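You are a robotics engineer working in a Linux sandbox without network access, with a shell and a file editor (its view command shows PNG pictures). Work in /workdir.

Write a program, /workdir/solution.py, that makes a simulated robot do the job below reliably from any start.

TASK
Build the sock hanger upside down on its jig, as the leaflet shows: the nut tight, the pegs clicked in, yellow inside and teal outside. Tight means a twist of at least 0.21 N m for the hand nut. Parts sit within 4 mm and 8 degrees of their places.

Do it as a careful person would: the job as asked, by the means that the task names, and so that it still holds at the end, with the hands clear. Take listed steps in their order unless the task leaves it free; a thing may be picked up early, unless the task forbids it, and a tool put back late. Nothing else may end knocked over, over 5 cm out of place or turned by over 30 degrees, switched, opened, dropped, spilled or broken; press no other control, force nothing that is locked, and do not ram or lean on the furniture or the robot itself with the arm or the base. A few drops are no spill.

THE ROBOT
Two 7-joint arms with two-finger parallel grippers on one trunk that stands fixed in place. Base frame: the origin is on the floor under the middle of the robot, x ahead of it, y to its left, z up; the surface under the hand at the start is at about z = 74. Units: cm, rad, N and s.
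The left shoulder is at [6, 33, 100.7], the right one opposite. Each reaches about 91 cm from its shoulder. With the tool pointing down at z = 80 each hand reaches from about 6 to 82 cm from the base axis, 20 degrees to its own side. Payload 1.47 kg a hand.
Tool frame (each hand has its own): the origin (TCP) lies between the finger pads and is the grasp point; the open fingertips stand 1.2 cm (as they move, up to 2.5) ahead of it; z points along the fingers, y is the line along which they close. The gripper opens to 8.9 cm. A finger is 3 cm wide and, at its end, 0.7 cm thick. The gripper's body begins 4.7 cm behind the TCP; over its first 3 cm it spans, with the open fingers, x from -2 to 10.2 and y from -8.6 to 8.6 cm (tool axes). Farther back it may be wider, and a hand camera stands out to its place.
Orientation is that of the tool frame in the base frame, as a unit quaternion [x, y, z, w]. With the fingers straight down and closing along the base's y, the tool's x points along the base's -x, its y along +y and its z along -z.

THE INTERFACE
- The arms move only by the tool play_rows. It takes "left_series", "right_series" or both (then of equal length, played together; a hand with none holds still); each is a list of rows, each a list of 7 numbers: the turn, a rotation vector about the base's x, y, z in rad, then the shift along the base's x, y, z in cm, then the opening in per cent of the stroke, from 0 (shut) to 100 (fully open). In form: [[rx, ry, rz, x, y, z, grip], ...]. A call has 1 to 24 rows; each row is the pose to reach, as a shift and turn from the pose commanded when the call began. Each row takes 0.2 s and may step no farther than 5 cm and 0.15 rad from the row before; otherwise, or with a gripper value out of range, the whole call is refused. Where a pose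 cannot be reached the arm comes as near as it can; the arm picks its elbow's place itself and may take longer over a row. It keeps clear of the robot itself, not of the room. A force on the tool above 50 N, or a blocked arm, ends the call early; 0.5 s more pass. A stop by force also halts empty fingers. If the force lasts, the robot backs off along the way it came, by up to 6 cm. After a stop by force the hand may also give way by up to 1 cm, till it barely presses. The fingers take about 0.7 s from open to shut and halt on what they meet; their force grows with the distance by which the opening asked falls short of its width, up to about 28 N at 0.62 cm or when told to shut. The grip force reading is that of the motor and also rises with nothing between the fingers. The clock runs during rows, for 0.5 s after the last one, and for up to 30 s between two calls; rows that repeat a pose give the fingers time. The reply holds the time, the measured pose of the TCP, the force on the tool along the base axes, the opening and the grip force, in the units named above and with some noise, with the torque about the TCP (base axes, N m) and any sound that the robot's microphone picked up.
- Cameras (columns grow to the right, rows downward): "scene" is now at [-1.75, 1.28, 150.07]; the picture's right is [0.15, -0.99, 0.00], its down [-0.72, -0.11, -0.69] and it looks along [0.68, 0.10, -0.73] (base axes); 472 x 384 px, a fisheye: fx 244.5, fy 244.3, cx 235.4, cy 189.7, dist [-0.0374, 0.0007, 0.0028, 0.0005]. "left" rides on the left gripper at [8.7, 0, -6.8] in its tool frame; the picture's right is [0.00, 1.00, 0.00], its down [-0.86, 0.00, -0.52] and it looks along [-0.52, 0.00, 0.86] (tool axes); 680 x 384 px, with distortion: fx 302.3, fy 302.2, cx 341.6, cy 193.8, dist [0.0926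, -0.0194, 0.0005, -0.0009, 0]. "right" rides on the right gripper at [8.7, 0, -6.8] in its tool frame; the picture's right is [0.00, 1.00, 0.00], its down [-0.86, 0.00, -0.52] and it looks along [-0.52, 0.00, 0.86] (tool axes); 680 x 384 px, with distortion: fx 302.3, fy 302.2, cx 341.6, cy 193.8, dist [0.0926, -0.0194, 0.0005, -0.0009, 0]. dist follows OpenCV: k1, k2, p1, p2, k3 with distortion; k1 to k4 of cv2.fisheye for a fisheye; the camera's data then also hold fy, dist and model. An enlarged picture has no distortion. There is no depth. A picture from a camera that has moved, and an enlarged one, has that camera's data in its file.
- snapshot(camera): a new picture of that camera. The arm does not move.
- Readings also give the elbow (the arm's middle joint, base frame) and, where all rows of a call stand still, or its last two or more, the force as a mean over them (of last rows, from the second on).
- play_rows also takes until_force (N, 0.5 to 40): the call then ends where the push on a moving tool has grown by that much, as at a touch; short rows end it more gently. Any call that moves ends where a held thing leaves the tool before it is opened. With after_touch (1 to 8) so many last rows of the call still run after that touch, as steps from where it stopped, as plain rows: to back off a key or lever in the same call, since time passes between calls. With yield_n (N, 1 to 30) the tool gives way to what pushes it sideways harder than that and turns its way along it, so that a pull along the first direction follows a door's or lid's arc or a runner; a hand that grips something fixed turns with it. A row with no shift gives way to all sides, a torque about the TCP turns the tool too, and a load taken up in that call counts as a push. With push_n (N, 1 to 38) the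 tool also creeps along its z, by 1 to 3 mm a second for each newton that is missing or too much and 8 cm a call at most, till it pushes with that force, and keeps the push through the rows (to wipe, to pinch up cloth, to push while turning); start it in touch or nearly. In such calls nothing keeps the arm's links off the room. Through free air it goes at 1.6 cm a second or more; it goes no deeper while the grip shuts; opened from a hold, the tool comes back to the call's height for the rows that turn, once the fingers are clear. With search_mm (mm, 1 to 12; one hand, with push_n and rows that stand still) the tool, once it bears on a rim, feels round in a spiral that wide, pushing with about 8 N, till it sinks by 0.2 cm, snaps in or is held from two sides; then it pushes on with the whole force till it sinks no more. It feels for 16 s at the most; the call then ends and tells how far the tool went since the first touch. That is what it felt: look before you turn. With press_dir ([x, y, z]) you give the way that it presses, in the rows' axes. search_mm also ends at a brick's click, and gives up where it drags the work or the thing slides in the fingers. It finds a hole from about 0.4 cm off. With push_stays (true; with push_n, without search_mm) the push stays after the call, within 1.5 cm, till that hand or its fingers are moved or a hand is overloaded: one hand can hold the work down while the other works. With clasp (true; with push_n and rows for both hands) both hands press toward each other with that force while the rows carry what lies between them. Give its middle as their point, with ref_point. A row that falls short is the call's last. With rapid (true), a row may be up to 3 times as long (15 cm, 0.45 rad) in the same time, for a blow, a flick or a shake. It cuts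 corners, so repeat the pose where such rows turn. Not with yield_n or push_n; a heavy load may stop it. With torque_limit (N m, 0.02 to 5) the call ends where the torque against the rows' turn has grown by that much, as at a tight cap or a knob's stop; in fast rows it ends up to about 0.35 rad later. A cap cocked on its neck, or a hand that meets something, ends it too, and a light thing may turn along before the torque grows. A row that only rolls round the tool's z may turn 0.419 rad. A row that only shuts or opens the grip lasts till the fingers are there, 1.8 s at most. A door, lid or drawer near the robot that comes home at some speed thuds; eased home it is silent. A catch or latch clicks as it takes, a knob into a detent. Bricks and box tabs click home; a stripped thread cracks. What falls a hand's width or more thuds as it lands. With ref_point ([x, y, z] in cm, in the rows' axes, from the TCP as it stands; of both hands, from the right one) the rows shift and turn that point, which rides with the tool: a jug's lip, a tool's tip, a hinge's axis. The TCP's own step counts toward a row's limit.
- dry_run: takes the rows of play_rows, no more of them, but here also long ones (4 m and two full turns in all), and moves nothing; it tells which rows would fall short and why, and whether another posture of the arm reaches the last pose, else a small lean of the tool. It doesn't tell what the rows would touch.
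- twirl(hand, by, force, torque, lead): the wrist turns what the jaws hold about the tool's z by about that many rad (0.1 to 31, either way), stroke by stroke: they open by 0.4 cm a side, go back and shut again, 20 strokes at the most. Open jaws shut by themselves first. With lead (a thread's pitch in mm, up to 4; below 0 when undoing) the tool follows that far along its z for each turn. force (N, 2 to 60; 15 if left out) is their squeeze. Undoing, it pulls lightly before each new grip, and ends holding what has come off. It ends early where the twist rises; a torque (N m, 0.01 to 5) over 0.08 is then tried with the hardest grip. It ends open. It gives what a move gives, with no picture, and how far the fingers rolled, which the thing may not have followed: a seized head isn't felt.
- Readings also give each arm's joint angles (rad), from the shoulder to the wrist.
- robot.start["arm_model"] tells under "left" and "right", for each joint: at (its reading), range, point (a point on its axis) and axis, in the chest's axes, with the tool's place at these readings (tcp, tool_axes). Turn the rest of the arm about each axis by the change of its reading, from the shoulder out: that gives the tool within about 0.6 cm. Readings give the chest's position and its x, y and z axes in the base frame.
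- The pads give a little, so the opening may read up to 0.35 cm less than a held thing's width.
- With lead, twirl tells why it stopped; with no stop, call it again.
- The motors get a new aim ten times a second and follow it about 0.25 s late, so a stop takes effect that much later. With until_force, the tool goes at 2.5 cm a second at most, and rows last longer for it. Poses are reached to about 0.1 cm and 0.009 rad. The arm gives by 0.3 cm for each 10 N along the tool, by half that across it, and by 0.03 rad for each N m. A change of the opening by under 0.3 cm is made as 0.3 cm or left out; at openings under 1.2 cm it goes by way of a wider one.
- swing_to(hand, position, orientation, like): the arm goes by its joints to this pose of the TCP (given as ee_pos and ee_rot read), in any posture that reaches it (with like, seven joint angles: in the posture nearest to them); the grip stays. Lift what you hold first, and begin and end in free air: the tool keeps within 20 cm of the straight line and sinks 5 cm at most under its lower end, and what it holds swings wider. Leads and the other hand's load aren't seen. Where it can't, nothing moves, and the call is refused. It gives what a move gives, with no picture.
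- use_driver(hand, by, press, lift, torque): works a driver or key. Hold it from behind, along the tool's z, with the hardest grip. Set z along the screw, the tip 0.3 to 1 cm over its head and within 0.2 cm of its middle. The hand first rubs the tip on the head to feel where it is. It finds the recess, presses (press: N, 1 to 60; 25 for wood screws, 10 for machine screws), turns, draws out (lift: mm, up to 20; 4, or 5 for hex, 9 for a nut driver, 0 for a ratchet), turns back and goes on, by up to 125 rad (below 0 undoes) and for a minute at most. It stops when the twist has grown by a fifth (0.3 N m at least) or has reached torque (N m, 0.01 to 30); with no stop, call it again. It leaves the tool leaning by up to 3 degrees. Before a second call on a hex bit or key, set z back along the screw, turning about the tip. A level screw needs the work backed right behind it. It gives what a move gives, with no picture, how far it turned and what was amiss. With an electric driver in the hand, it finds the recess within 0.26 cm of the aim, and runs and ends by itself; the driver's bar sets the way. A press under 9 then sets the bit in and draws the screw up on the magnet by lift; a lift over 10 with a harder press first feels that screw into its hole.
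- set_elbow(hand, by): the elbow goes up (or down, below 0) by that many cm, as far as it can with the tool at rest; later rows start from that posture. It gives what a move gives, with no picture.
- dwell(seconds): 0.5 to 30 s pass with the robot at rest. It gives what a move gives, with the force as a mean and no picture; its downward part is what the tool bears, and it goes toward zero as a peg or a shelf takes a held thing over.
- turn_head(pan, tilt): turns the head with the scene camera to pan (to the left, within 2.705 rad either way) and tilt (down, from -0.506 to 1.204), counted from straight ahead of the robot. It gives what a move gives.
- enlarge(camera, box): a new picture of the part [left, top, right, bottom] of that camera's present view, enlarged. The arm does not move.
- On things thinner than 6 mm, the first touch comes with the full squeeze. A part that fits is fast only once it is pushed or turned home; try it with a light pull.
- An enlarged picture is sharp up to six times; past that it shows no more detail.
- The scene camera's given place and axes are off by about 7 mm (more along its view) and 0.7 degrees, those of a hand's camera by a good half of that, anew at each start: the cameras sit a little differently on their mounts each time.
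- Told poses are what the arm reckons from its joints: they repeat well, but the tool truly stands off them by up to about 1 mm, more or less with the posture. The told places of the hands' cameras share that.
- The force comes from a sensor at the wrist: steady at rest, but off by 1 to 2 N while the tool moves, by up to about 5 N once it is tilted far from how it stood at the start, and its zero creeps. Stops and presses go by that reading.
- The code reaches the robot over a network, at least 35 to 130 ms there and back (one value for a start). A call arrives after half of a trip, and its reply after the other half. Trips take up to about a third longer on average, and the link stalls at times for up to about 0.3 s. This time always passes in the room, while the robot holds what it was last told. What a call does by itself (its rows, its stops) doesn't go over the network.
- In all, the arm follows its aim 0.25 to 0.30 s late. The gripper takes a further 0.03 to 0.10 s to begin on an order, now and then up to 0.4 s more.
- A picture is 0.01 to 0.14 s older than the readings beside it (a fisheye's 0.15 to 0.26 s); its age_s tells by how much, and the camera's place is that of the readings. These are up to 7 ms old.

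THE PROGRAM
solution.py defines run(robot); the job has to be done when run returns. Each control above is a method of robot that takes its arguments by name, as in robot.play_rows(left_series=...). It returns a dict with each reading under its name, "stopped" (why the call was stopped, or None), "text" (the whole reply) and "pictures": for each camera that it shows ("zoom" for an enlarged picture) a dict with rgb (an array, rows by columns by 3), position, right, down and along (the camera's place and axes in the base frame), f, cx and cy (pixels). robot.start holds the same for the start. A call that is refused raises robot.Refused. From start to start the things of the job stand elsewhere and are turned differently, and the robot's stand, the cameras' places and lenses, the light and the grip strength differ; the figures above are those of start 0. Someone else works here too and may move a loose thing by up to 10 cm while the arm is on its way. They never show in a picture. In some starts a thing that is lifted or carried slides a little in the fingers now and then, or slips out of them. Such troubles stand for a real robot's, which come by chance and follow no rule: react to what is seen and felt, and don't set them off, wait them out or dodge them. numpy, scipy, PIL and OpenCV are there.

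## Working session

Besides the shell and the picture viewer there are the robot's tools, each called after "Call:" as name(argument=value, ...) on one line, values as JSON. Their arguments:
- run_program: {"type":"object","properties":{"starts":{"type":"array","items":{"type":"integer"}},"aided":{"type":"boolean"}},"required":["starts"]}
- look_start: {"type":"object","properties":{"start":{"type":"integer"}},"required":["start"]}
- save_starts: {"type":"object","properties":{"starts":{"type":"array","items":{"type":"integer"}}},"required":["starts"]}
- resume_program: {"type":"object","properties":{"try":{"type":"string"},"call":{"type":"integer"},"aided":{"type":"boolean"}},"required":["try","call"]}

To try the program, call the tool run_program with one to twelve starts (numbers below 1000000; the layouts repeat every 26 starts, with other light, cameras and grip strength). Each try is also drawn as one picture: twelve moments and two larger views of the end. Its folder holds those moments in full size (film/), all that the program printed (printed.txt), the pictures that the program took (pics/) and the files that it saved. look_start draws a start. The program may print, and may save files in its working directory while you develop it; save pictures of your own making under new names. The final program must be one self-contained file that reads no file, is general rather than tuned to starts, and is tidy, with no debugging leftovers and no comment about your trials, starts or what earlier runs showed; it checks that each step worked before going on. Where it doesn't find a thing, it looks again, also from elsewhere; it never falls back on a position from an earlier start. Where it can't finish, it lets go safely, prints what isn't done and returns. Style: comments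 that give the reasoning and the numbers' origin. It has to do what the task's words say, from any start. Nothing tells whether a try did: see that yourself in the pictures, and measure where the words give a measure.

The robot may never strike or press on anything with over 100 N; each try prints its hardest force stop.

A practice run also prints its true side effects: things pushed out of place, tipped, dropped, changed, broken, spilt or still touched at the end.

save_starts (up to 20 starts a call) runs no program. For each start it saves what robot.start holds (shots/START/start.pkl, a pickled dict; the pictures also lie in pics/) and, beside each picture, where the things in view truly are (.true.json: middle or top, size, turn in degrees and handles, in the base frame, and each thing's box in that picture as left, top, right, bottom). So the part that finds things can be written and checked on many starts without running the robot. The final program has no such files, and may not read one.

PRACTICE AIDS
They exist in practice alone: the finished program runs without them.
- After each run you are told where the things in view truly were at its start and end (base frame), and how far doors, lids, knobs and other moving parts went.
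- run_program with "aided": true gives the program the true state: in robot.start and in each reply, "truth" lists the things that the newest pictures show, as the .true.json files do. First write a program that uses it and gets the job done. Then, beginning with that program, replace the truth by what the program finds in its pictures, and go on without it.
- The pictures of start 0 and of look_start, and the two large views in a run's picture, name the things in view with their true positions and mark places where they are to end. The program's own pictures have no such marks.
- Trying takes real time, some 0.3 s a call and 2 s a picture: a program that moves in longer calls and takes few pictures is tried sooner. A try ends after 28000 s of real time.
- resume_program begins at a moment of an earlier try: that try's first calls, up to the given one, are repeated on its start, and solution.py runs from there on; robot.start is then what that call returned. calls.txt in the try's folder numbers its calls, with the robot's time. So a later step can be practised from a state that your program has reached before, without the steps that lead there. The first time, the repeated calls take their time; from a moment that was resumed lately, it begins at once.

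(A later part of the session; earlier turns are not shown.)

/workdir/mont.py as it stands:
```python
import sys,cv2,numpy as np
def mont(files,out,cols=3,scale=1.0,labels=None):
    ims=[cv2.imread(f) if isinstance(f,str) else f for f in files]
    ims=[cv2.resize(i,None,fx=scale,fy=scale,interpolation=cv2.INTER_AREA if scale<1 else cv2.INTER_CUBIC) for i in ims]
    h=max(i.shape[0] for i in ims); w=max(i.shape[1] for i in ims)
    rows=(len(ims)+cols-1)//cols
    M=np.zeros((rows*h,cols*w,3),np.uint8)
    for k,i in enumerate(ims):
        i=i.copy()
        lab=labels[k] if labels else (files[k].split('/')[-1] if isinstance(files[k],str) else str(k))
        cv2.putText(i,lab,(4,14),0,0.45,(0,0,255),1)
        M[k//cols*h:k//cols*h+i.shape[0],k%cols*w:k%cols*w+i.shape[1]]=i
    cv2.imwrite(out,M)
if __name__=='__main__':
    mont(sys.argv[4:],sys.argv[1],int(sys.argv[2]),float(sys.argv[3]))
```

```bash
cd /workdir && cat src/e_jig.py src/f_spot.py; cat dev.py; cat t.py
```

```text
# ---------------------------------------------------------------- finding the jig and the leaflet
def ring_mean(image, inner, outer):
    """The mean of an image over a ring round each cell; radii in cells."""
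    reach = np.linalg.norm(sheet((0, 0, 0), outer, 1), axis=-1)
    kernel = ((reach >= inner) & (reach <= outer)).astype(np.float32)
    return cv2.filter2D(image, -1, kernel / kernel.sum(), borderType=cv2.BORDER_CONSTANT)


def spot_hub(view):
    """The hub is the blue spot with wood all round it; the disc and the leaflet's drawings have none."""
    cell, points = 0.5, sheet((55, 0, JIG_TOP + 0.5), 70, 0.5)
    blue, wood = (view.plan(view.tint(name), points)[0] for name in ('blue', 'wood'))
    score = ring_mean(blue, 0, HUB_RADIUS / cell) * ring_mean(wood, 6.5 / cell, 14 / cell)
    if score.max() < 0.35:
        return None
    return np.r_[points.reshape(-1, 3)[score.argmax(), :2], JIG_TOP]


def leaflet_face(across, up):
    """Points of the leaflet's printed face, across from its middle and up its slope."""
    slope = unit(np.array([LEAFLET_SETBACK, 0, LEAFLET_HEIGHT]))
    return np.asarray(across)[..., None] * [0, 1, 0] + np.asarray(up)[..., None] * slope


def leaflet_edges(view, pose):
    """Its foot and the lower part of its sides, where the green table lies behind them."""
    half, mix = LEAFLET_WIDTH / 2, (-2.0, 1.6, 0)
    return [Edge.straight(leaflet_face(-half, 0), leaflet_face(half, 0), leaflet_face(0, -1), mix, 0.5)] + [
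        Edge.straight(leaflet_face(side * half, 1), leaflet_face(side * half, 14), (0, side, 0), mix, 0.4) for side in (-1, 1)]


def spot_leaflet(view, hub):
    """Tries places behind the jig for the one with table all round the face's lower half and none on it."""
    half, table = LEAFLET_WIDTH / 2, view.tint('table')
    table[view.cover([hub + JIG_RADIUS * 1.05 * spokes(24)]) > 0] = 0.5

    def border(offset):
        sides = [leaflet_face(np.full(8, side * (half + offset)), np.linspace(1.5, 12, 8)) for side in (-1, 1)]
        return np.vstack([leaflet_face(np.linspace(1 - half, half - 1, 22), np.full(22, -offset))] + sides)

    best = np.array([hub[0] + 22, hub[1], 0.0])
    for step, counts in ((1.5, (12, 14, 10)), (0.5, (4, 4, 4))):
        trials = best + grid(*[np.arange(-count, count + 1) for count in counts]) * [step, step, step / 25]
        poses = np.tile(shift(z=TABLE), (len(trials), 1, 1))
        poses[:, :2, 3], poses[:, :3, :3] = trials[:, :2], Rotation.from_rotvec(trials[:, 2:] * UP).as_matrix()
        score = sum(np.sign(offset) * view.read(table, carry(poses, border(offset * step))).mean(1) for offset in (-2, -0.7, 0.7, 2)) / 2
        best = trials[score.argmax()]
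    return poses[score.argmax()] if score.max() > 0.15 else None


HUB_RIM = Edge.circle((0, 0, 0), HUB_RADIUS, (1, 0, 0), 72)
JIG_RIM = Edge.circle((0, 0, 0), JIG_RADIUS, (-3, 3, 0), 160)


def calibrate(views, centre):
    """How a camera truly sits on its hand, and the hub's centre, from pictures of the two rims taken at different spins."""
    values = np.zeros(8)
    for span in (2.0, 0.8, 0.3, 0.12):
        seen = []
        for view in views:
            view.pose = view.tool @ CAMERA_MOUNT @ nudge(values)
            seen += [(view, *edge.find(view, shift(*centre) @ shift(*values[6:]), span)) for edge in (HUB_RIM, JIG_RIM)]

        def misses(values):
            mount, middle = CAMERA_MOUNT @ nudge(values), centre + [*values[6:], 0]
            return np.concatenate([((view.project(points + middle, view.tool @ mount) - found) * normals).sum(1) * scale
                                   for view, points, found, normals, scale in seen])

        # The mounts are said to be off by about 0.4 cm and 0.4 degrees.
        values = solve(misses, values, [0.3, 0.3, 0.5, 0.007, 0.007, 0.007, 2, 2], span / 4)
    if (abs(misses(values)) < 0.1).sum() < 60 * len(views):
        raise Trouble('the rims of the hub and the jig are not where they seemed')
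    for view in views:
        view.pose = view.tool @ CAMERA_MOUNT @ nudge(values)
    return CAMERA_MOUNT @ nudge(values), centre + [*values[6:], 0]


def hub_heading(views, centre):
    """The heading of one of the six pins: pins and ribs are the only places where the blue plate is not plain."""
    marks = np.vstack([grid([3.8, 4.0, 4.2, 4.4], [-0.9, -0.7, 0.7, 0.9], [0.3, 0.6, 0.9]),
                       barrel(0.3, 0.4, PIN_HEIGHT - 0.15, 12) + PIN_CIRCLE * X])
    angles = np.arange(720) * np.pi / 360
    score = np.zeros(720)
    for view in views:
        blue = cv2.GaussianBlur(np.log(view.rgb[..., 2] + 10), (0, 0), 0.04 * view.focal[0] / np.linalg.norm(view.eye - centre))
        steep = np.hypot(*np.gradient(blue)) * cv2.erode((view.tint('blue') > 0.5).astype(np.float32), np.ones((7, 7)))
        score += view.read(steep, carry(shift(*centre) @ turns(angles[:, None] * UP), marks)).mean(1)
    return angles[gaussian_filter1d(score.reshape(6, 120).sum(0), 3, mode='wrap').argmax()]


# ---------------------------------------------------------------- finding the loose parts in a picture
def ground(view, level, cell):
    """Points on a level, as far as the picture is sharp enough there."""
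    height = view.eye[2] - level
    ahead = view.pose[:3, 2] * height / max(-view.pose[2, 2], 0.7)
    return sheet([*(view.eye + ahead)[:2], level], min(1.5 * height, 42), cell)


def peaks(score, least, apart):
    """The places of a score's highest values, at least so many cells apart."""
    tops = np.argwhere((score >= least) & (score == cv2.dilate(score, np.ones((2 * apart + 1,) * 2))))
    return sorted(map(tuple, tops), key=lambda cell: -score[cell])


def settle(view, kind, pose, span):
    """Fits a part that rests on something level; gives it, or None if its edges are not there."""
    middle = carry(pose, [kind.middle])[0]
    spin = 0 if kind in (DISC, NUT) else 0.2
    pose, shares = fit([view], kind.edges, pose, [span, span, 0, 0, 0, spin], (span, span / 2.5, 0.12), shift(*middle))
    return Part(kind, pose, np.linalg.norm(middle - view.eye)) if shares[0] > 0.4 and shares.mean() > 0.4 else None


def spot_round(view, kind, level):
    """The disc or the nut: a spot of its colour and size, with none of that colour round it."""
    cell, radius = 0.3, kind.high[0]
    points = ground(view, level + (0.4 if kind is DISC else 0.9), cell)
    tint, shown = view.plan(view.tint(kind.tint), points)
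    shown = shown.astype(np.float32)
    share = ring_mean(shown, 0, radius / cell)
    score = ring_mean(tint * shown, 0, radius / cell) / np.maximum(share, 0.55) - 2 * ring_mean(tint * shown, radius / cell + 1, radius / cell + 5)
    parts = [settle(view, kind, kind.resting(points[cell], np.eye(4), level), 0.8) for cell in peaks(score, 0.5, 12)[:2]]
    return [part for part in parts if part]


def whiteness(view):
    return np.log(view.rgb.min(-1) + 10)


def ridges(view, level):
    """White strips as long as a bar and darker on both sides all along: their middles and headings, best first."""
    cell = 0.3
    points = ground(view, level + BAR_HEIGHT / 2, cell)
    white, shown = view.plan(whiteness(view), points)
    size, side, length = white.shape[::-1], round(1.7 / cell), round(11 / cell)
    best, headings = np.zeros(white.shape, np.float32), np.zeros(white.shape)
    for angle in np.arange(36) * np.pi / 36:
        # In the turned plan, a strip with this heading runs down the columns.
        spin = cv2.getRotationMatrix2D(((size[0] - 1) / 2,) * 2, -np.degrees(angle), 1.0)
        seen = cv2.blur(cv2.warpAffine(shown.astype(np.float32), spin, size), (1, 7)) > 0.99
        strip = np.where(seen, cv2.blur(cv2.warpAffine(white, spin, size), (3, 7)), np.nan)
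        ridge = strip - np.fmax(np.roll(strip, side, 1), np.roll(strip, -side, 1))
        known = np.isfinite(ridge)
        share = cv2.blur(known.astype(np.float32), (1, length))
        score = cv2.erode(np.where(known, ridge, 9).astype(np.float32), np.ones((length, 1))) * share * (share > 0.55)
        score = cv2.warpAffine(score, spin, size, flags=cv2.INTER_NEAREST | cv2.WARP_INVERSE_MAP)
        headings[score > best] = angle
        best = np.maximum(best, score)
    return [(points[cell], headings[cell]) for cell in peaks(best, 0.07, 3)]


def bar_marks(view, poses):
    """For each pose, how plainly a bar's ends are there, and its two rings and its hole."""
    red, green, blue = np.moveaxis(np.log(view.rgb + 10), -1, 0)

    def contrast(channel, here, there):
        values = [carry(poses, points) for points in (here, there)]
        rise = view.read(channel, values[0]).mean(-1) - view.read(channel, values[1]).mean(-1)
        return np.clip(rise / 0.3, -0.5, 1) * view.shows(values[0]).all(-1) * view.shows(values[1]).all(-1)

    white, ring = whiteness(view), 0.4 * spokes(8)
    ends = sum(contrast(white, [(x - out * 0.15, 0, -0.5)], [(x + out * 0.9, 0, -0.7)]) for x, out in ((BAR_FROM, -1), (BAR_TO, 1)))
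    marks = [contrast(channel, ring * size + x * X, np.array([x - 1.1, x - 0.9] if x else [0.9, 1.1])[:, None] * X)
             for channel, x, size in ((red - blue, SOCKET['yellow'], 1), (green - red, SOCKET['teal'], 1), (-green, 0, 0.5))]
    return ends, np.array(marks)


def spot_bars(view, level):
    parts = []
    for point, angle in ridges(view, level)[:14]:
        if clearance(point[None], [solid for part in parts for solid in part.solids()])[0] < 0.5:
            continue
        trials = grid(np.arange(-5, 5.1, 0.2), [-0.25, 0, 0.25], [-0.04, 0, 0.04], [0, np.pi])
        poses = shift(*point) @ turn(z=angle) @ shifts(trials[:, :3] * [1, 1, 0]) @ turns(trials[:, 2:].sum(1)[:, None] * UP) @ shift(*-BAR.middle)
        ends, marks = bar_marks(view, poses)
        best = (ends + marks.sum(0)).argmax()
        if marks[:2, best].max() > 0.4 and marks[:, best].sum() + ends[best] > 1.8:
            part = settle(view, BAR, poses[best], 0.45)
            parts += [part] if part else []
    return parts


def rack_slots():
    """Each hole of the rack in its frame, with the colour of its peg."""
    return [(shift(i * RACK_PITCH[0], j * RACK_PITCH[1]), 'yellow' if j < 0 else 'teal') for j in (-1.5, -0.5, 0.5, 1.5) for i in (-1, 0, 1)]


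def spot_rack(view, slots):
    """The rack's pose at the height of the pegs' tips, from those pegs that are still in it and from its wooden board."""
    cell = 0.3
    points = ground(view, PEG_IN_RACK, cell)
    stands = {}
    for name in PEGS:
        tint = view.tint(name)
        layers = [view.plan(tint, points + z * UP) for z in (2.0, 3.2, 4.4, 5.6, 6.8)]
        stands[name] = cv2.blur(np.mean([layer * shown for layer, shown in layers], 0) ** 2, (3, 3))
    table, shown = view.plan(view.tint('table'), points + (TABLE + RACK_SIZE[2] - PEG_IN_RACK) * UP)
    table = cv2.blur(np.where(shown, table, 0.5).astype(np.float32), (3, 3))
    board = grid([-1, -0.5, 0, 0.5, 1], [-1, 1], [0]), grid([-1, 1], [-0.6, 0, 0.6], [0])
    terms = [(stands[name], slot[:3, 3], 1.0) for slot, name in slots]
    terms += [(table, point * (np.array(RACK_SIZE) / 2 + offset), 0.1 * np.sign(offset)) for point in np.vstack(board) for offset in (-0.7, 1.5)]
    reach = round(13 / cell)
    likely = sum(stands.values()) > 0.4
    if not likely.any():
        return None
    low, high = np.maximum(np.argwhere(likely).min(0) - reach, 0), np.argwhere(likely).max(0) + reach
    high = np.minimum(high, len(points))
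    padded = {id(image): np.pad(image, reach) for image, _, _ in terms}
    best = (-np.inf, None)
    for angle in np.arange(120) * np.pi / 60:
        score = 0
        for image, point, weight in terms:
            row, column = np.round(carry(turn(z=angle), [point])[0, :2] / cell).astype(int) + reach
            score = score + weight * padded[id(image)][low[0] + row:high[0] + row, low[1] + column:high[1] + column]
        if score.max() > best[0]:
            best = score.max(), shift(*points[tuple(low + np.unravel_index(score.argmax(), score.shape))]) @ turn(z=angle)
    rack = best[1]
    seen = [view.read(view.tint(name), carry(rack @ slot, line(2 * UP, 6.8 * UP))).mean() for slot, name in slots]
    return rack if np.mean(seen) > 0.72 else None


import pickle, numpy as np, cv2
from lib import *
from mont import mont
def pose_of(r,side):
    p=shift(*r[side+'_ee_pos']); p[:3,:3]=Rotation.from_quat(r[side+'_ee_rot']).as_matrix(); return p
def views_of(path,mounts=None):
    """list of (call index, side, kind, View)"""
    L=pickle.load(open(path,'rb')); out=[]; last=L[0][2]
    for i,(n,k,r) in enumerate(L):
        if isinstance(r,dict) and 'left_ee_pos' in r: last=r
        if n in('snapshot','enlarge'):
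            side=k['camera']; key=side if n=='snapshot' else 'zoom'
            if side=='scene': out.append((i,side,key,View(r['pictures'][key]))); continue
            out.append((i,side,key,View(r['pictures'][key],pose_of(last,side),(mounts or {}).get(side,CAMERA_MOUNT),last[side+'_grip_width'])))
    return L,out
def bgr(v): return np.ascontiguousarray(np.clip(v.rgb,0,255).astype(np.uint8)[...,::-1])
def dots(im,px,col=(0,0,255),s=1,r=1):
    for p in np.reshape(px,(-1,2)):
        if abs(p).max()<5000: cv2.circle(im,(int(round((p[0]+.5)*s*16-8)),int(round((p[1]+.5)*s*16-8))),int(r*16),col,-1,cv2.LINE_AA,4)
    return im
def show_edges(v,edges,pose,s=1,span=None):
    im=cv2.resize(bgr(v),None,fx=s,fy=s,interpolation=cv2.INTER_CUBIC)
    for e in edges:
        dots(im,v.project(carry(pose,e.points)),(0,0,255),s,0.8)
        if span: dots(im,e.find(v,pose,span)[1],(0,255,0),s,0.6)
    return im
np.set_printoptions(precision=3,suppress=True,linewidth=170)
from dev import *
import time,geo
L,V=views_of('runs/008_start0/log.pkl')
for side in ('left','right'):
    vs=[v for i,s,k,v in V if s==side]
    for name,sel in (('all',vs),('full',vs[::2]),('zoom',vs[1::2])):
        m,c=calibrate(vs if name=='zoom' else sel,np.array([51.5,-1.5,JIG_TOP])); print(side,name,c,(inverse(CAMERA_MOUNT)@m)[:3,3],np.degrees(hub_heading(sel,c)),[round(np.degrees(hub_heading([v],c)),1) for v in sel])
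lay=pickle.load(open('my/lay.pkl','rb')); sc=pickle.load(open('my/scene.pkl','rb')); ims=[]
for s in range(26):
  st=pickle.load(open(f'shots/{s}/start.pkl','rb')); hub,lf=sc[s]
  for side in ('left','right'):
    v=View(st['pictures'][side],pose_of(st,side),CAMERA_MOUNT)
    E=Easel(lf)
    v=v.behind([hub+barrel(16,-1.3,0,48),carry(lf,np.vstack([grid([-1,20],[-22,22],[0]),grid([13,20],[-22,22],[27.5])]))])
    t=time.time(); P=spot_bars(v,TABLE); t1=time.time(); P+=spot_round(v,DISC,TABLE)+spot_round(v,NUT,TABLE); t2=time.time(); rack=spot_rack(v,rack_slots()); t3=time.time()
    if rack is not None: P+=[Part(PEGS[n],rack@sl) for sl,n in rack_slots()]
    o=[]
    for p in P:
        T=min(lay[s][1],key=lambda t:np.linalg.norm(t['centre']-p.middle)); d=np.linalg.norm(T['centre']-p.middle)
        if 'peg' in p.kind.name and d>2: continue
        o.append(f"{p.kind.name[0]}{d:.1f}"+(f"/{(np.degrees(heading(p.pose))-T['yaw']+180)%360-180:.0f}" if p.kind is BAR or p is P[-12:][0] else ''))
    print(s,side,' '.join(o),'| %.1f %.1f %.1f'%(t1-t,t2-t1,t3-t2))
    im=bgr(v); im[v.hidden>0]//=2
    for p in P:
        for e in p.kind.edges(v,p.pose): dots(im,v.project(carry(p.pose,e.points)),r=.6)
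    if s<8: ims.append(im)
mont(ims,'my/m.png',4,.7)
```

```bash
cd /workdir && cat feas.py exlib.py ex2.py ex3.py ex4.py ex5.py mont.py; ls my runs shots/0 shots/0/pics
```

```text
from dev import *
import types
lay=pickle.load(open('my/lay.pkl','rb')); sc=pickle.load(open('my/scene.pkl','rb'))
def world(s):
    st=pickle.load(open(f'shots/{s}/start.pkl','rb')); rb=types.SimpleNamespace(start=st)
    hub,lf=sc[s]; hub=hub-[.3,0,0]; H=shift(*hub[:2],0)
    S=[Drum(hub,15.5,80.3,81.7),Drum(hub,4.6,81,83),Drum(hub,.5,81,86.3),Box(H,(-11.2,8.4,74),(11.2,11.5,80.4)),Box(H,(-11.2,-11.5,74),(11.2,-8.4,80.4)),Easel(lf)]
    P=[]
    for t in lay[s][1]:
        c=np.array(t['centre']); p=shift(*c)@turn(z=np.radians(t['yaw'])); z=np.array(t['size'])/2
        if 'arm' in t['name']: P.append(('bar',p@shift(-6.2,0,.7),Box(p,-z,z)))
        elif 'disc' in t['name']: P.append(('disc',p@shift(z=.8),Drum(c,4.4,74,74.5)))
        elif 'nut' in t['name']: P.append(('nut',p@shift(z=.7),Drum(c,1.65,74,75.4)))
        elif 'peg' in t['name'] and 'holder' not in t['name']: P.append(('peg',p@shift(z=-3.65),Box(p,-z,z)))
    return [Hand(rb,'left'),Hand(rb,'right')],hub,S,P
def pinch(x,depth,lean,spin,roll=0):
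    return shift(x,0,-depth+1.5*abs(np.sin(lean)))@turn(z=spin)@turn(y=lean)@turn(x=roll)@FINGERS_DOWN@shift(z=-2.5)
if __name__=='__main__':
  for s in range(26):
    hands,hub,S,P=world(s); o=[]
    for kind,pose,sol in P:
        if kind=='bar': G=[(x,l,f) for l in (0,.2,-.2,.4,-.4,.6,-.6,.8,-.8) for x in np.arange(0,13.1,1.) for f in (0,np.pi)]; op=2.6; d=1.15
        elif kind=='peg': G=[(0,l,f) for l in (0,.2,-.2,.4,-.4) for f in (0,np.pi)]; op=2.6; d=-5.1
        else: G=[(0,l,f) for l in (0,.15,-.15,.3,-.3,.45,-.45) for f in np.arange(24)*np.pi/12]; op=4.6; d=1.0 if kind=='disc' else 1.15
        T=pose@np.array([pinch(x,d,l,f) for x,l,f in G]); others=S+[q[2] for q in P if q[2] is not sol]
        room=room_for(T,op,others); sl=np.array([h.slack(T) for h in hands]); ok=(room>0)&(sl.max(0)>.5)
        r=np.linalg.norm(sol.middle[:2]-hub[:2])
        if not ok.any(): o.append(f'{kind}!! r{r:.1f} rel{(sol.middle[:2]-hub[:2]).round(0)} yaw{np.degrees(heading(pose)):.0f} best{np.minimum(room,sl.max(0)-.5).max():.1f}')
        elif G[ok.argmax()][1]!=0: o.append(f'{kind} lean{G[ok.argmax()][1]}')
    print(s,[sum(p[0]==k for p in P) for k in ('bar','disc','nut','peg')],o)
def brief(h,tag=''):
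    r=h.reply
    print(tag,r['t'],h.pose[:3,3].round(2),'F',h.force,'T',r[h.side+'_ft_torque'],'w',h.width,'g',r[h.side+'_grasp_force'],[(k,str(v)[:230]) for k,v in r.items() if not k.startswith(('left_','right_','chest','head','left joints','right joints')) and k not in('text','t','stopped','pictures','truth')])
def true_near(h,name,xy):
    T=[t for t in h.robot.log[-1][2]['truth']['things'] if name in t['name']] if isinstance(h.robot.log[-1][2]['truth'],dict) else [t for t in h.robot.log[-1][2]['truth'] if name in t['name']]
    return min(T,key=lambda t:np.hypot(t['centre'][0]-xy[0],t['centre'][1]-xy[1]))
HUB=shift(50.96,-0.95,JIG_TOP)@turn(z=np.pi/6)
SOL=[Drum(HUB[:3,3],15.5,74,83.5),Drum(HUB[:3,3],1,74,86.3),Box(shift(46,-24,74),(-9,-9,0),(9,9,8)),Box(shift(84.5,-1.6,74)@turn(z=-.314),(-9.7,-21,0),(9.7,21,27))]
def park(h): h.travel(shift(35,48*h.sign,102)@turn(z=1.5*h.sign)@FINGERS_DOWN,SOL)
def things(h,*names):
    T=h.robot.log[-1][2]['truth']; T=T['things'] if isinstance(T,dict) else T
    return [(t['name'][-4:],t['centre'],t['yaw'],t['tilt']) for t in T if any(w in t['name'] for w in names)]
def run(robot):
    L,R=Hand(robot,'left'),Hand(robot,'right')
    park(R)
    bars=[(38.6,21.5,85),(47,23.8,-94),(58.3,20.6,142),(52.3,34.4,106),(63,35.4,103),(70.8,32.1,86)]
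    for k,(x,y,yaw) in enumerate(bars):
        off=[(0,0),(.12,0),(0,.15),(-.22,0),(0,-.3),(.38,0)][k]
        seat=HUB@turn(z=k*np.pi/3)@shift(PIN_CIRCLE,0,BAR_HEIGHT)
        part=shift(x,y,75.4)@turn(z=np.radians(yaw))@shift(-6.2)
        gs=[shift(4.5,0,1.3)@turn(z=f)@FINGERS_DOWN for f in (0,np.pi)]
        g=max(gs,key=lambda g:min(L.slack(part@g),L.slack(seat@g),3)+0.1*(g is gs[0]))
        print('bar',k,'flip',g is gs[1],L.slack(part@g),L.slack(seat@g))
        L.opening=3.4
        for _ in range(3):
            L.travel(part@g@shift(z=-4.5),SOL); L.look(); t=true_near(L,'hanger arm',carry(part,[[6.2,0,0]])[0])
            new=shift(*t['centre'][:2],75.4)@turn(z=np.radians(t['yaw']))@shift(-6.2)
            d=distance(new,part); part=new
            if d<1: break
            print('moved',d)
        L.zoom(carry(part,grid([-1,13.5],[-1,1],[0])))
        L.move(part@g,step=1.5); L.grip(0); brief(L,'grip')
        L.move(shift(z=4)@L.pose); L.look(); 
        hover=shift(z=1.9)@seat@shift(*off)@g
        L.travel(shift(z=6)@hover,SOL); L.move(hover); L.look(); print(true_near(L,'hanger arm',L.pose[:3,3]),carry(seat,[[6.2,0,-.7]]).round(2))
        L.zoom(np.vstack([carry(seat,[[0,0,1.9],[2,0,1.9]]),HUB[:3,3]+5*spokes(8)]))
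        L.move(shift(z=-2.1)@hover,step=.25,until_force=3); brief(L,'down'); print('above seat',L.pose[2,3]-(seat@g)[2,3])
        if L.pose[2,3]-(seat@g)[2,3]>.4:
            L.play([L.pose]*2,push_n=6,search_mm=5); brief(L,'search'); print('above seat',L.pose[2,3]-(seat@g)[2,3], (inverse(seat)@L.pose@inverse(g))[:3,3].round(2))
        L.look()
        L.grip(3.0); L.move(shift(z=6)@L.pose); L.look(); print(true_near(L,'hanger arm',L.pose[:3,3]))
    park(L)
def best_grasp(h,part,seat,gs):
    return max(gs,key=lambda g:min(h.slack(part@g),3))
def run(robot):
    L,R=Hand(robot,'left'),Hand(robot,'right'); h=R
    H=shift(50.95,-1.0,81.7)
    # disc
    part=shift(80.6,-34.9,75.6)@turn(z=np.pi)
    g=shift(z=-.85)@turn(y=.22)@FINGERS_DOWN@shift(z=-2.5)
    print(h.slack(part@g),(part@g).round(2))
    h.opening=5.5
    for _ in range(3):
        h.travel(part@g@shift(z=-4.5),SOL); h.look(); t=true_near(h,'disc',part[:2,3]); new=shift(*t['centre'][:2],75.6)@turn(z=np.pi)
        d=distance(new,part); part=new
        if d<1: break
        print('moved',d)
    h.zoom(part[:3,3]+5*spokes(8))
    h.move(part@g,step=1.5); h.grip(0); brief(h,'grip')
    h.move(shift(z=4)@h.pose); h.load=carry(inverse(g),4.4*spokes(8)+[0,0,-1.6])
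    seat=H@shift(z=BAR_HEIGHT+DISC_HEIGHT)@turn(z=np.pi+.6)
    hover=shift(z=3.8)@seat@g
    h.travel(shift(z=5)@hover,SOL); h.move(hover); h.look(); print(true_near(h,'disc',h.pose[:3,3])); h.zoom(seat[:3,3]+[0,0,3.8]+5*spokes(8))
    h.move(shift(z=-4.1)@hover,step=.25,until_force=3); brief(h,'down'); print('above seat',h.pose[2,3]-(seat@g)[2,3])
    if h.pose[2,3]-(seat@g)[2,3]>.4:
        h.play([h.pose]*2,push_n=6,search_mm=5,press_dir=[0,0,-1]); brief(h,'search'); print('above seat',h.pose[2,3]-(seat@g)[2,3], (inverse(seat)@h.pose@inverse(g))[:3,3].round(2))
    h.look(); h.grip(5); h.move(shift(z=6)@h.pose); h.look(); print(true_near(h,'disc',h.pose[:3,3]))
    # nut
    part=shift(63.2,-19.8,75.4)@turn(z=np.pi)
    g=shift(z=-1.1)@FINGERS_DOWN@shift(z=-2.5)
    h.opening=5.5
    for _ in range(3):
        h.travel(part@g@shift(z=-4.5),SOL); h.look(); t=true_near(h,'nut',part[:2,3]); new=shift(*t['centre'][:2],75.4)@turn(z=np.pi)
        d=distance(new,part); part=new
        if d<1: break
        print('moved',d)
    h.zoom(part[:3,3]+2*spokes(8))
    h.move(part@g,step=1.5); h.grip(0); brief(h,'grip')
    h.move(shift(z=4)@h.pose); h.look(); print(true_near(h,'nut',h.pose[:3,3]))
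    seat=shift(50.95,-1.0,86.25+NUT_HEIGHT)@turn(z=np.pi+.6)
    hover=shift(z=1)@seat@g
    h.travel(shift(z=5)@hover,SOL); h.move(hover); h.look(); print(true_near(h,'nut',h.pose[:3,3])); h.zoom(seat[:3,3]+[0,0,0]+3*spokes(8))
    h.move(shift(z=-2)@hover,step=.2,until_force=3); brief(h,'down'); print('above seat',h.pose[2,3]-(seat@g)[2,3])
    h.look(); print(true_near(h,'nut',h.pose[:3,3]))
    for k,(by,f) in enumerate(((6.28,20),(12.6,20),(31,20),(31,20))):
        h.note(robot.twirl(hand='right',by=by,force=f,lead=2,torque=.3)); brief(h,'twirl'); h.look(); print(true_near(h,'nut',h.pose[:3,3]),h.joints)
        if 'stop' in h.reply['text'].lower(): print(h.reply['text'][-500:])
def things(h,*names):
    T=h.robot.log[-1][2]['truth']; T=T['things'] if isinstance(T,dict) else T
    return [(t['name'][-4:],t['centre'],t['yaw'],t['tilt']) for t in T if any(w in t['name'] for w in names)]
def run(robot):
    L,R=Hand(robot,'left'),Hand(robot,'right'); h=R; R.opening=0
    C=np.array([50.97,-0.97,0])
    S=SOL+[Drum(C,12,92,125),Drum(C,7.5,85,92)]
    bar=HUB@turn(z=np.pi/3)@shift(PIN_CIRCLE,0,1.5)
    hold=bar@shift(11,0,-.25)@turn(y=.55)@turn(z=np.pi)@FINGERS_DOWN@shift(z=-2.5)
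    print(hold.round(2),L.slack(hold),room_for(hold[None],3,S[1:]))
    L.opening=3.2; L.travel(hold@shift(z=-5),S); L.look(); L.move(hold,step=1.5); L.grip(0); brief(L,'hold')
    z=h.pose[2,3]; c=h.coordinates(h.pose); print('spin',c[5],h.joints)
    def at(spin,z):
        c2=h.coordinates(shift(*C[:2],z)@FINGERS_DOWN); c2[5]=spin; return h.pose_at(c2)
    def roll(a,b,z,lead,step=.4,**o):
        n=int(np.ceil(abs(b-a)/step)); return h.play([at(a+(b-a)*k/n,z+lead*(b-a)*k/n/2/np.pi) for k in range(1,n+1)],**o)
    a=c[5]; lo,hi=1.6,5.4
    for k in range(14):
        st=roll(a,lo,z,.2,step=.39,torque_limit=.08)
        b=h.coordinates(h.pose)[5]; z+=.2*(b-a)/2/np.pi
        brief(h,'stroke %d %.2f'%(k,a-b)); print('   L',h.reply['left_contact_force'],h.joints[6])
        if st: break
        h.grip(4.2); 
        if k%3==0: h.look(); print(things(h,'nut','hub'))
        roll(lo,hi,z,0); a=hi; h.grip(0)
    h.look(); print(things(h,'nut','hub'))
    for k in range(10):
        a=h.coordinates(h.pose)[5]
        h.play([at(a-.04*j,z) for j in (1,2,2,2)]); print(round(h.coordinates(h.pose)[5],3),h.reply['right_ft_torque'],h.force,h.width,h.reply['left_contact_force'],h.reply.get('sound'))
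        if abs(h.reply['right_ft_torque'][2])>.33: break
    h.look(); print(things(h,'nut','hub'))
    h.grip(4.4); h.move(shift(z=5)@h.pose); h.look(); print(things(h,'nut','hub'))
    L.grip(3.2); L.move(hold@shift(z=-5)); L.travel(shift(35,48,102)@turn(z=1.5)@FINGERS_DOWN,S)
def run(robot):
    L,R=Hand(robot,'left'),Hand(robot,'right'); h=R
    H=shift(50.92,-1.0,81.7)@turn(z=np.pi/6)
    S=SOL+[Drum(H[:3,3],15.5,74,90)]
    pegs=[(42.6,-17.7),(41,-21.9),(39.5,-26.1),(46.5,-19.1)]
    for k,(x,y) in enumerate(pegs):
        off=[(0,0),(0,0),(.15,0),(0,.3)][k]
        part=shift(x,y,74.7)@turn(z=np.radians(70))
        g=shift(z=7.3-2.2)@FINGERS_DOWN@shift(z=-2.5)
        h.opening=2.6; h.load=np.zeros((0,3))
        h.travel(part@g@shift(z=-4.5),S); h.look(); h.zoom(carry(part,grid([-2,2],[-2,2],[0,7.3])))
        h.move(part@g,step=1.5); h.grip(0); brief(h,'grip')
        h.move(shift(z=1.5)@h.pose,step=.3); brief(h,'pull'); h.move(shift(z=9)@h.pose); h.load=carry(inverse(g),[[0,0,0],[0,0,2]])
        seat=H@turn(z=[3,4,5,0][k]*np.pi/3)@shift(PIN_CIRCLE+5.8,0,1.4)@turn(z=[0,0,np.pi,0][k])
        hover=shift(z=.8)@seat@shift(*off)@g
        h.travel(shift(z=8)@hover,S); h.move(hover); h.look(); h.zoom(carry(seat,grid([-1.5,1.5],[-1.5,1.5],[0,3])));  print(true_near(h,'peg',h.pose[:3,3]),seat[:3,3].round(2))
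        h.move(shift(z=-2)@hover,step=.2,until_force=3); brief(h,'down'); print('tip over face',h.pose[2,3]-(seat@g)[2,3])
        h.zoom(carry(seat,grid([-1.5,1.5],[-1.5,1.5],[0,3])))
        if k==0:
            for j in range(10):
                h.move(shift(z=-.15)@h.pose,rest=2); brief(h,' step'); print(true_near(h,'peg',h.pose[:3,3])['foot_top_z'])
                if h.force[2]>36: break
        else:
            h.play([h.pose]*2,push_n=[0,20,30,30][k],search_mm=4); brief(h,'search')
        print('tip over face',h.pose[2,3]-(seat@g)[2,3])
        h.zoom(carry(seat,grid([-1.5,1.5],[-1.5,1.5],[0,3]))); 
        h.move(shift(z=1.5)@h.pose,step=.1,until_force=h.force[2]+4); brief(h,'tug');print('tip over face',h.pose[2,3]-(seat@g)[2,3])
        h.grip(2.6); h.move(shift(z=5)@h.pose); h.look(); print(true_near(h,'peg',h.pose[:3,3]))
import sys,cv2,numpy as np
def mont(files,out,cols=3,scale=1.0,labels=None):
    ims=[cv2.imread(f) if isinstance(f,str) else f for f in files]
    ims=[cv2.resize(i,None,fx=scale,fy=scale,interpolation=cv2.INTER_AREA if scale<1 else cv2.INTER_CUBIC) for i in ims]
    h=max(i.shape[0] for i in ims); w=max(i.shape[1] for i in ims)
    rows=(len(ims)+cols-1)//cols
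    M=np.zeros((rows*h,cols*w,3),np.uint8)
    for k,i in enumerate(ims):
        i=i.copy()
        lab=labels[k] if labels else (files[k].split('/')[-1] if isinstance(files[k],str) else str(k))
        cv2.putText(i,lab,(4,14),0,0.45,(0,0,255),1)
        M[k//cols*h:k//cols*h+i.shape[0],k%cols*w:k%cols*w+i.shape[1]]=i
    cv2.imwrite(out,M)
if __name__=='__main__':
    mont(sys.argv[4:],sys.argv[1],int(sys.argv[2]),float(sys.argv[3]))
my:
cal0.npy
lay.pkl
m.png
m0.png
m1.png
m2.png
scene.pkl

runs:
003_start0
004_start0
005_start0
007_start0
008_start0
009_start0
010_start0
011_start0
012_start0
013_start0
014_start0
015_start0

shots/0:
pics
start.pkl

shots/0/pics:
000_left.json
000_left.png
000_left.true.json
000_right.json
000_right.png
000_right.true.json
000_scene.json
000_scene.png
000_scene.true.json
```

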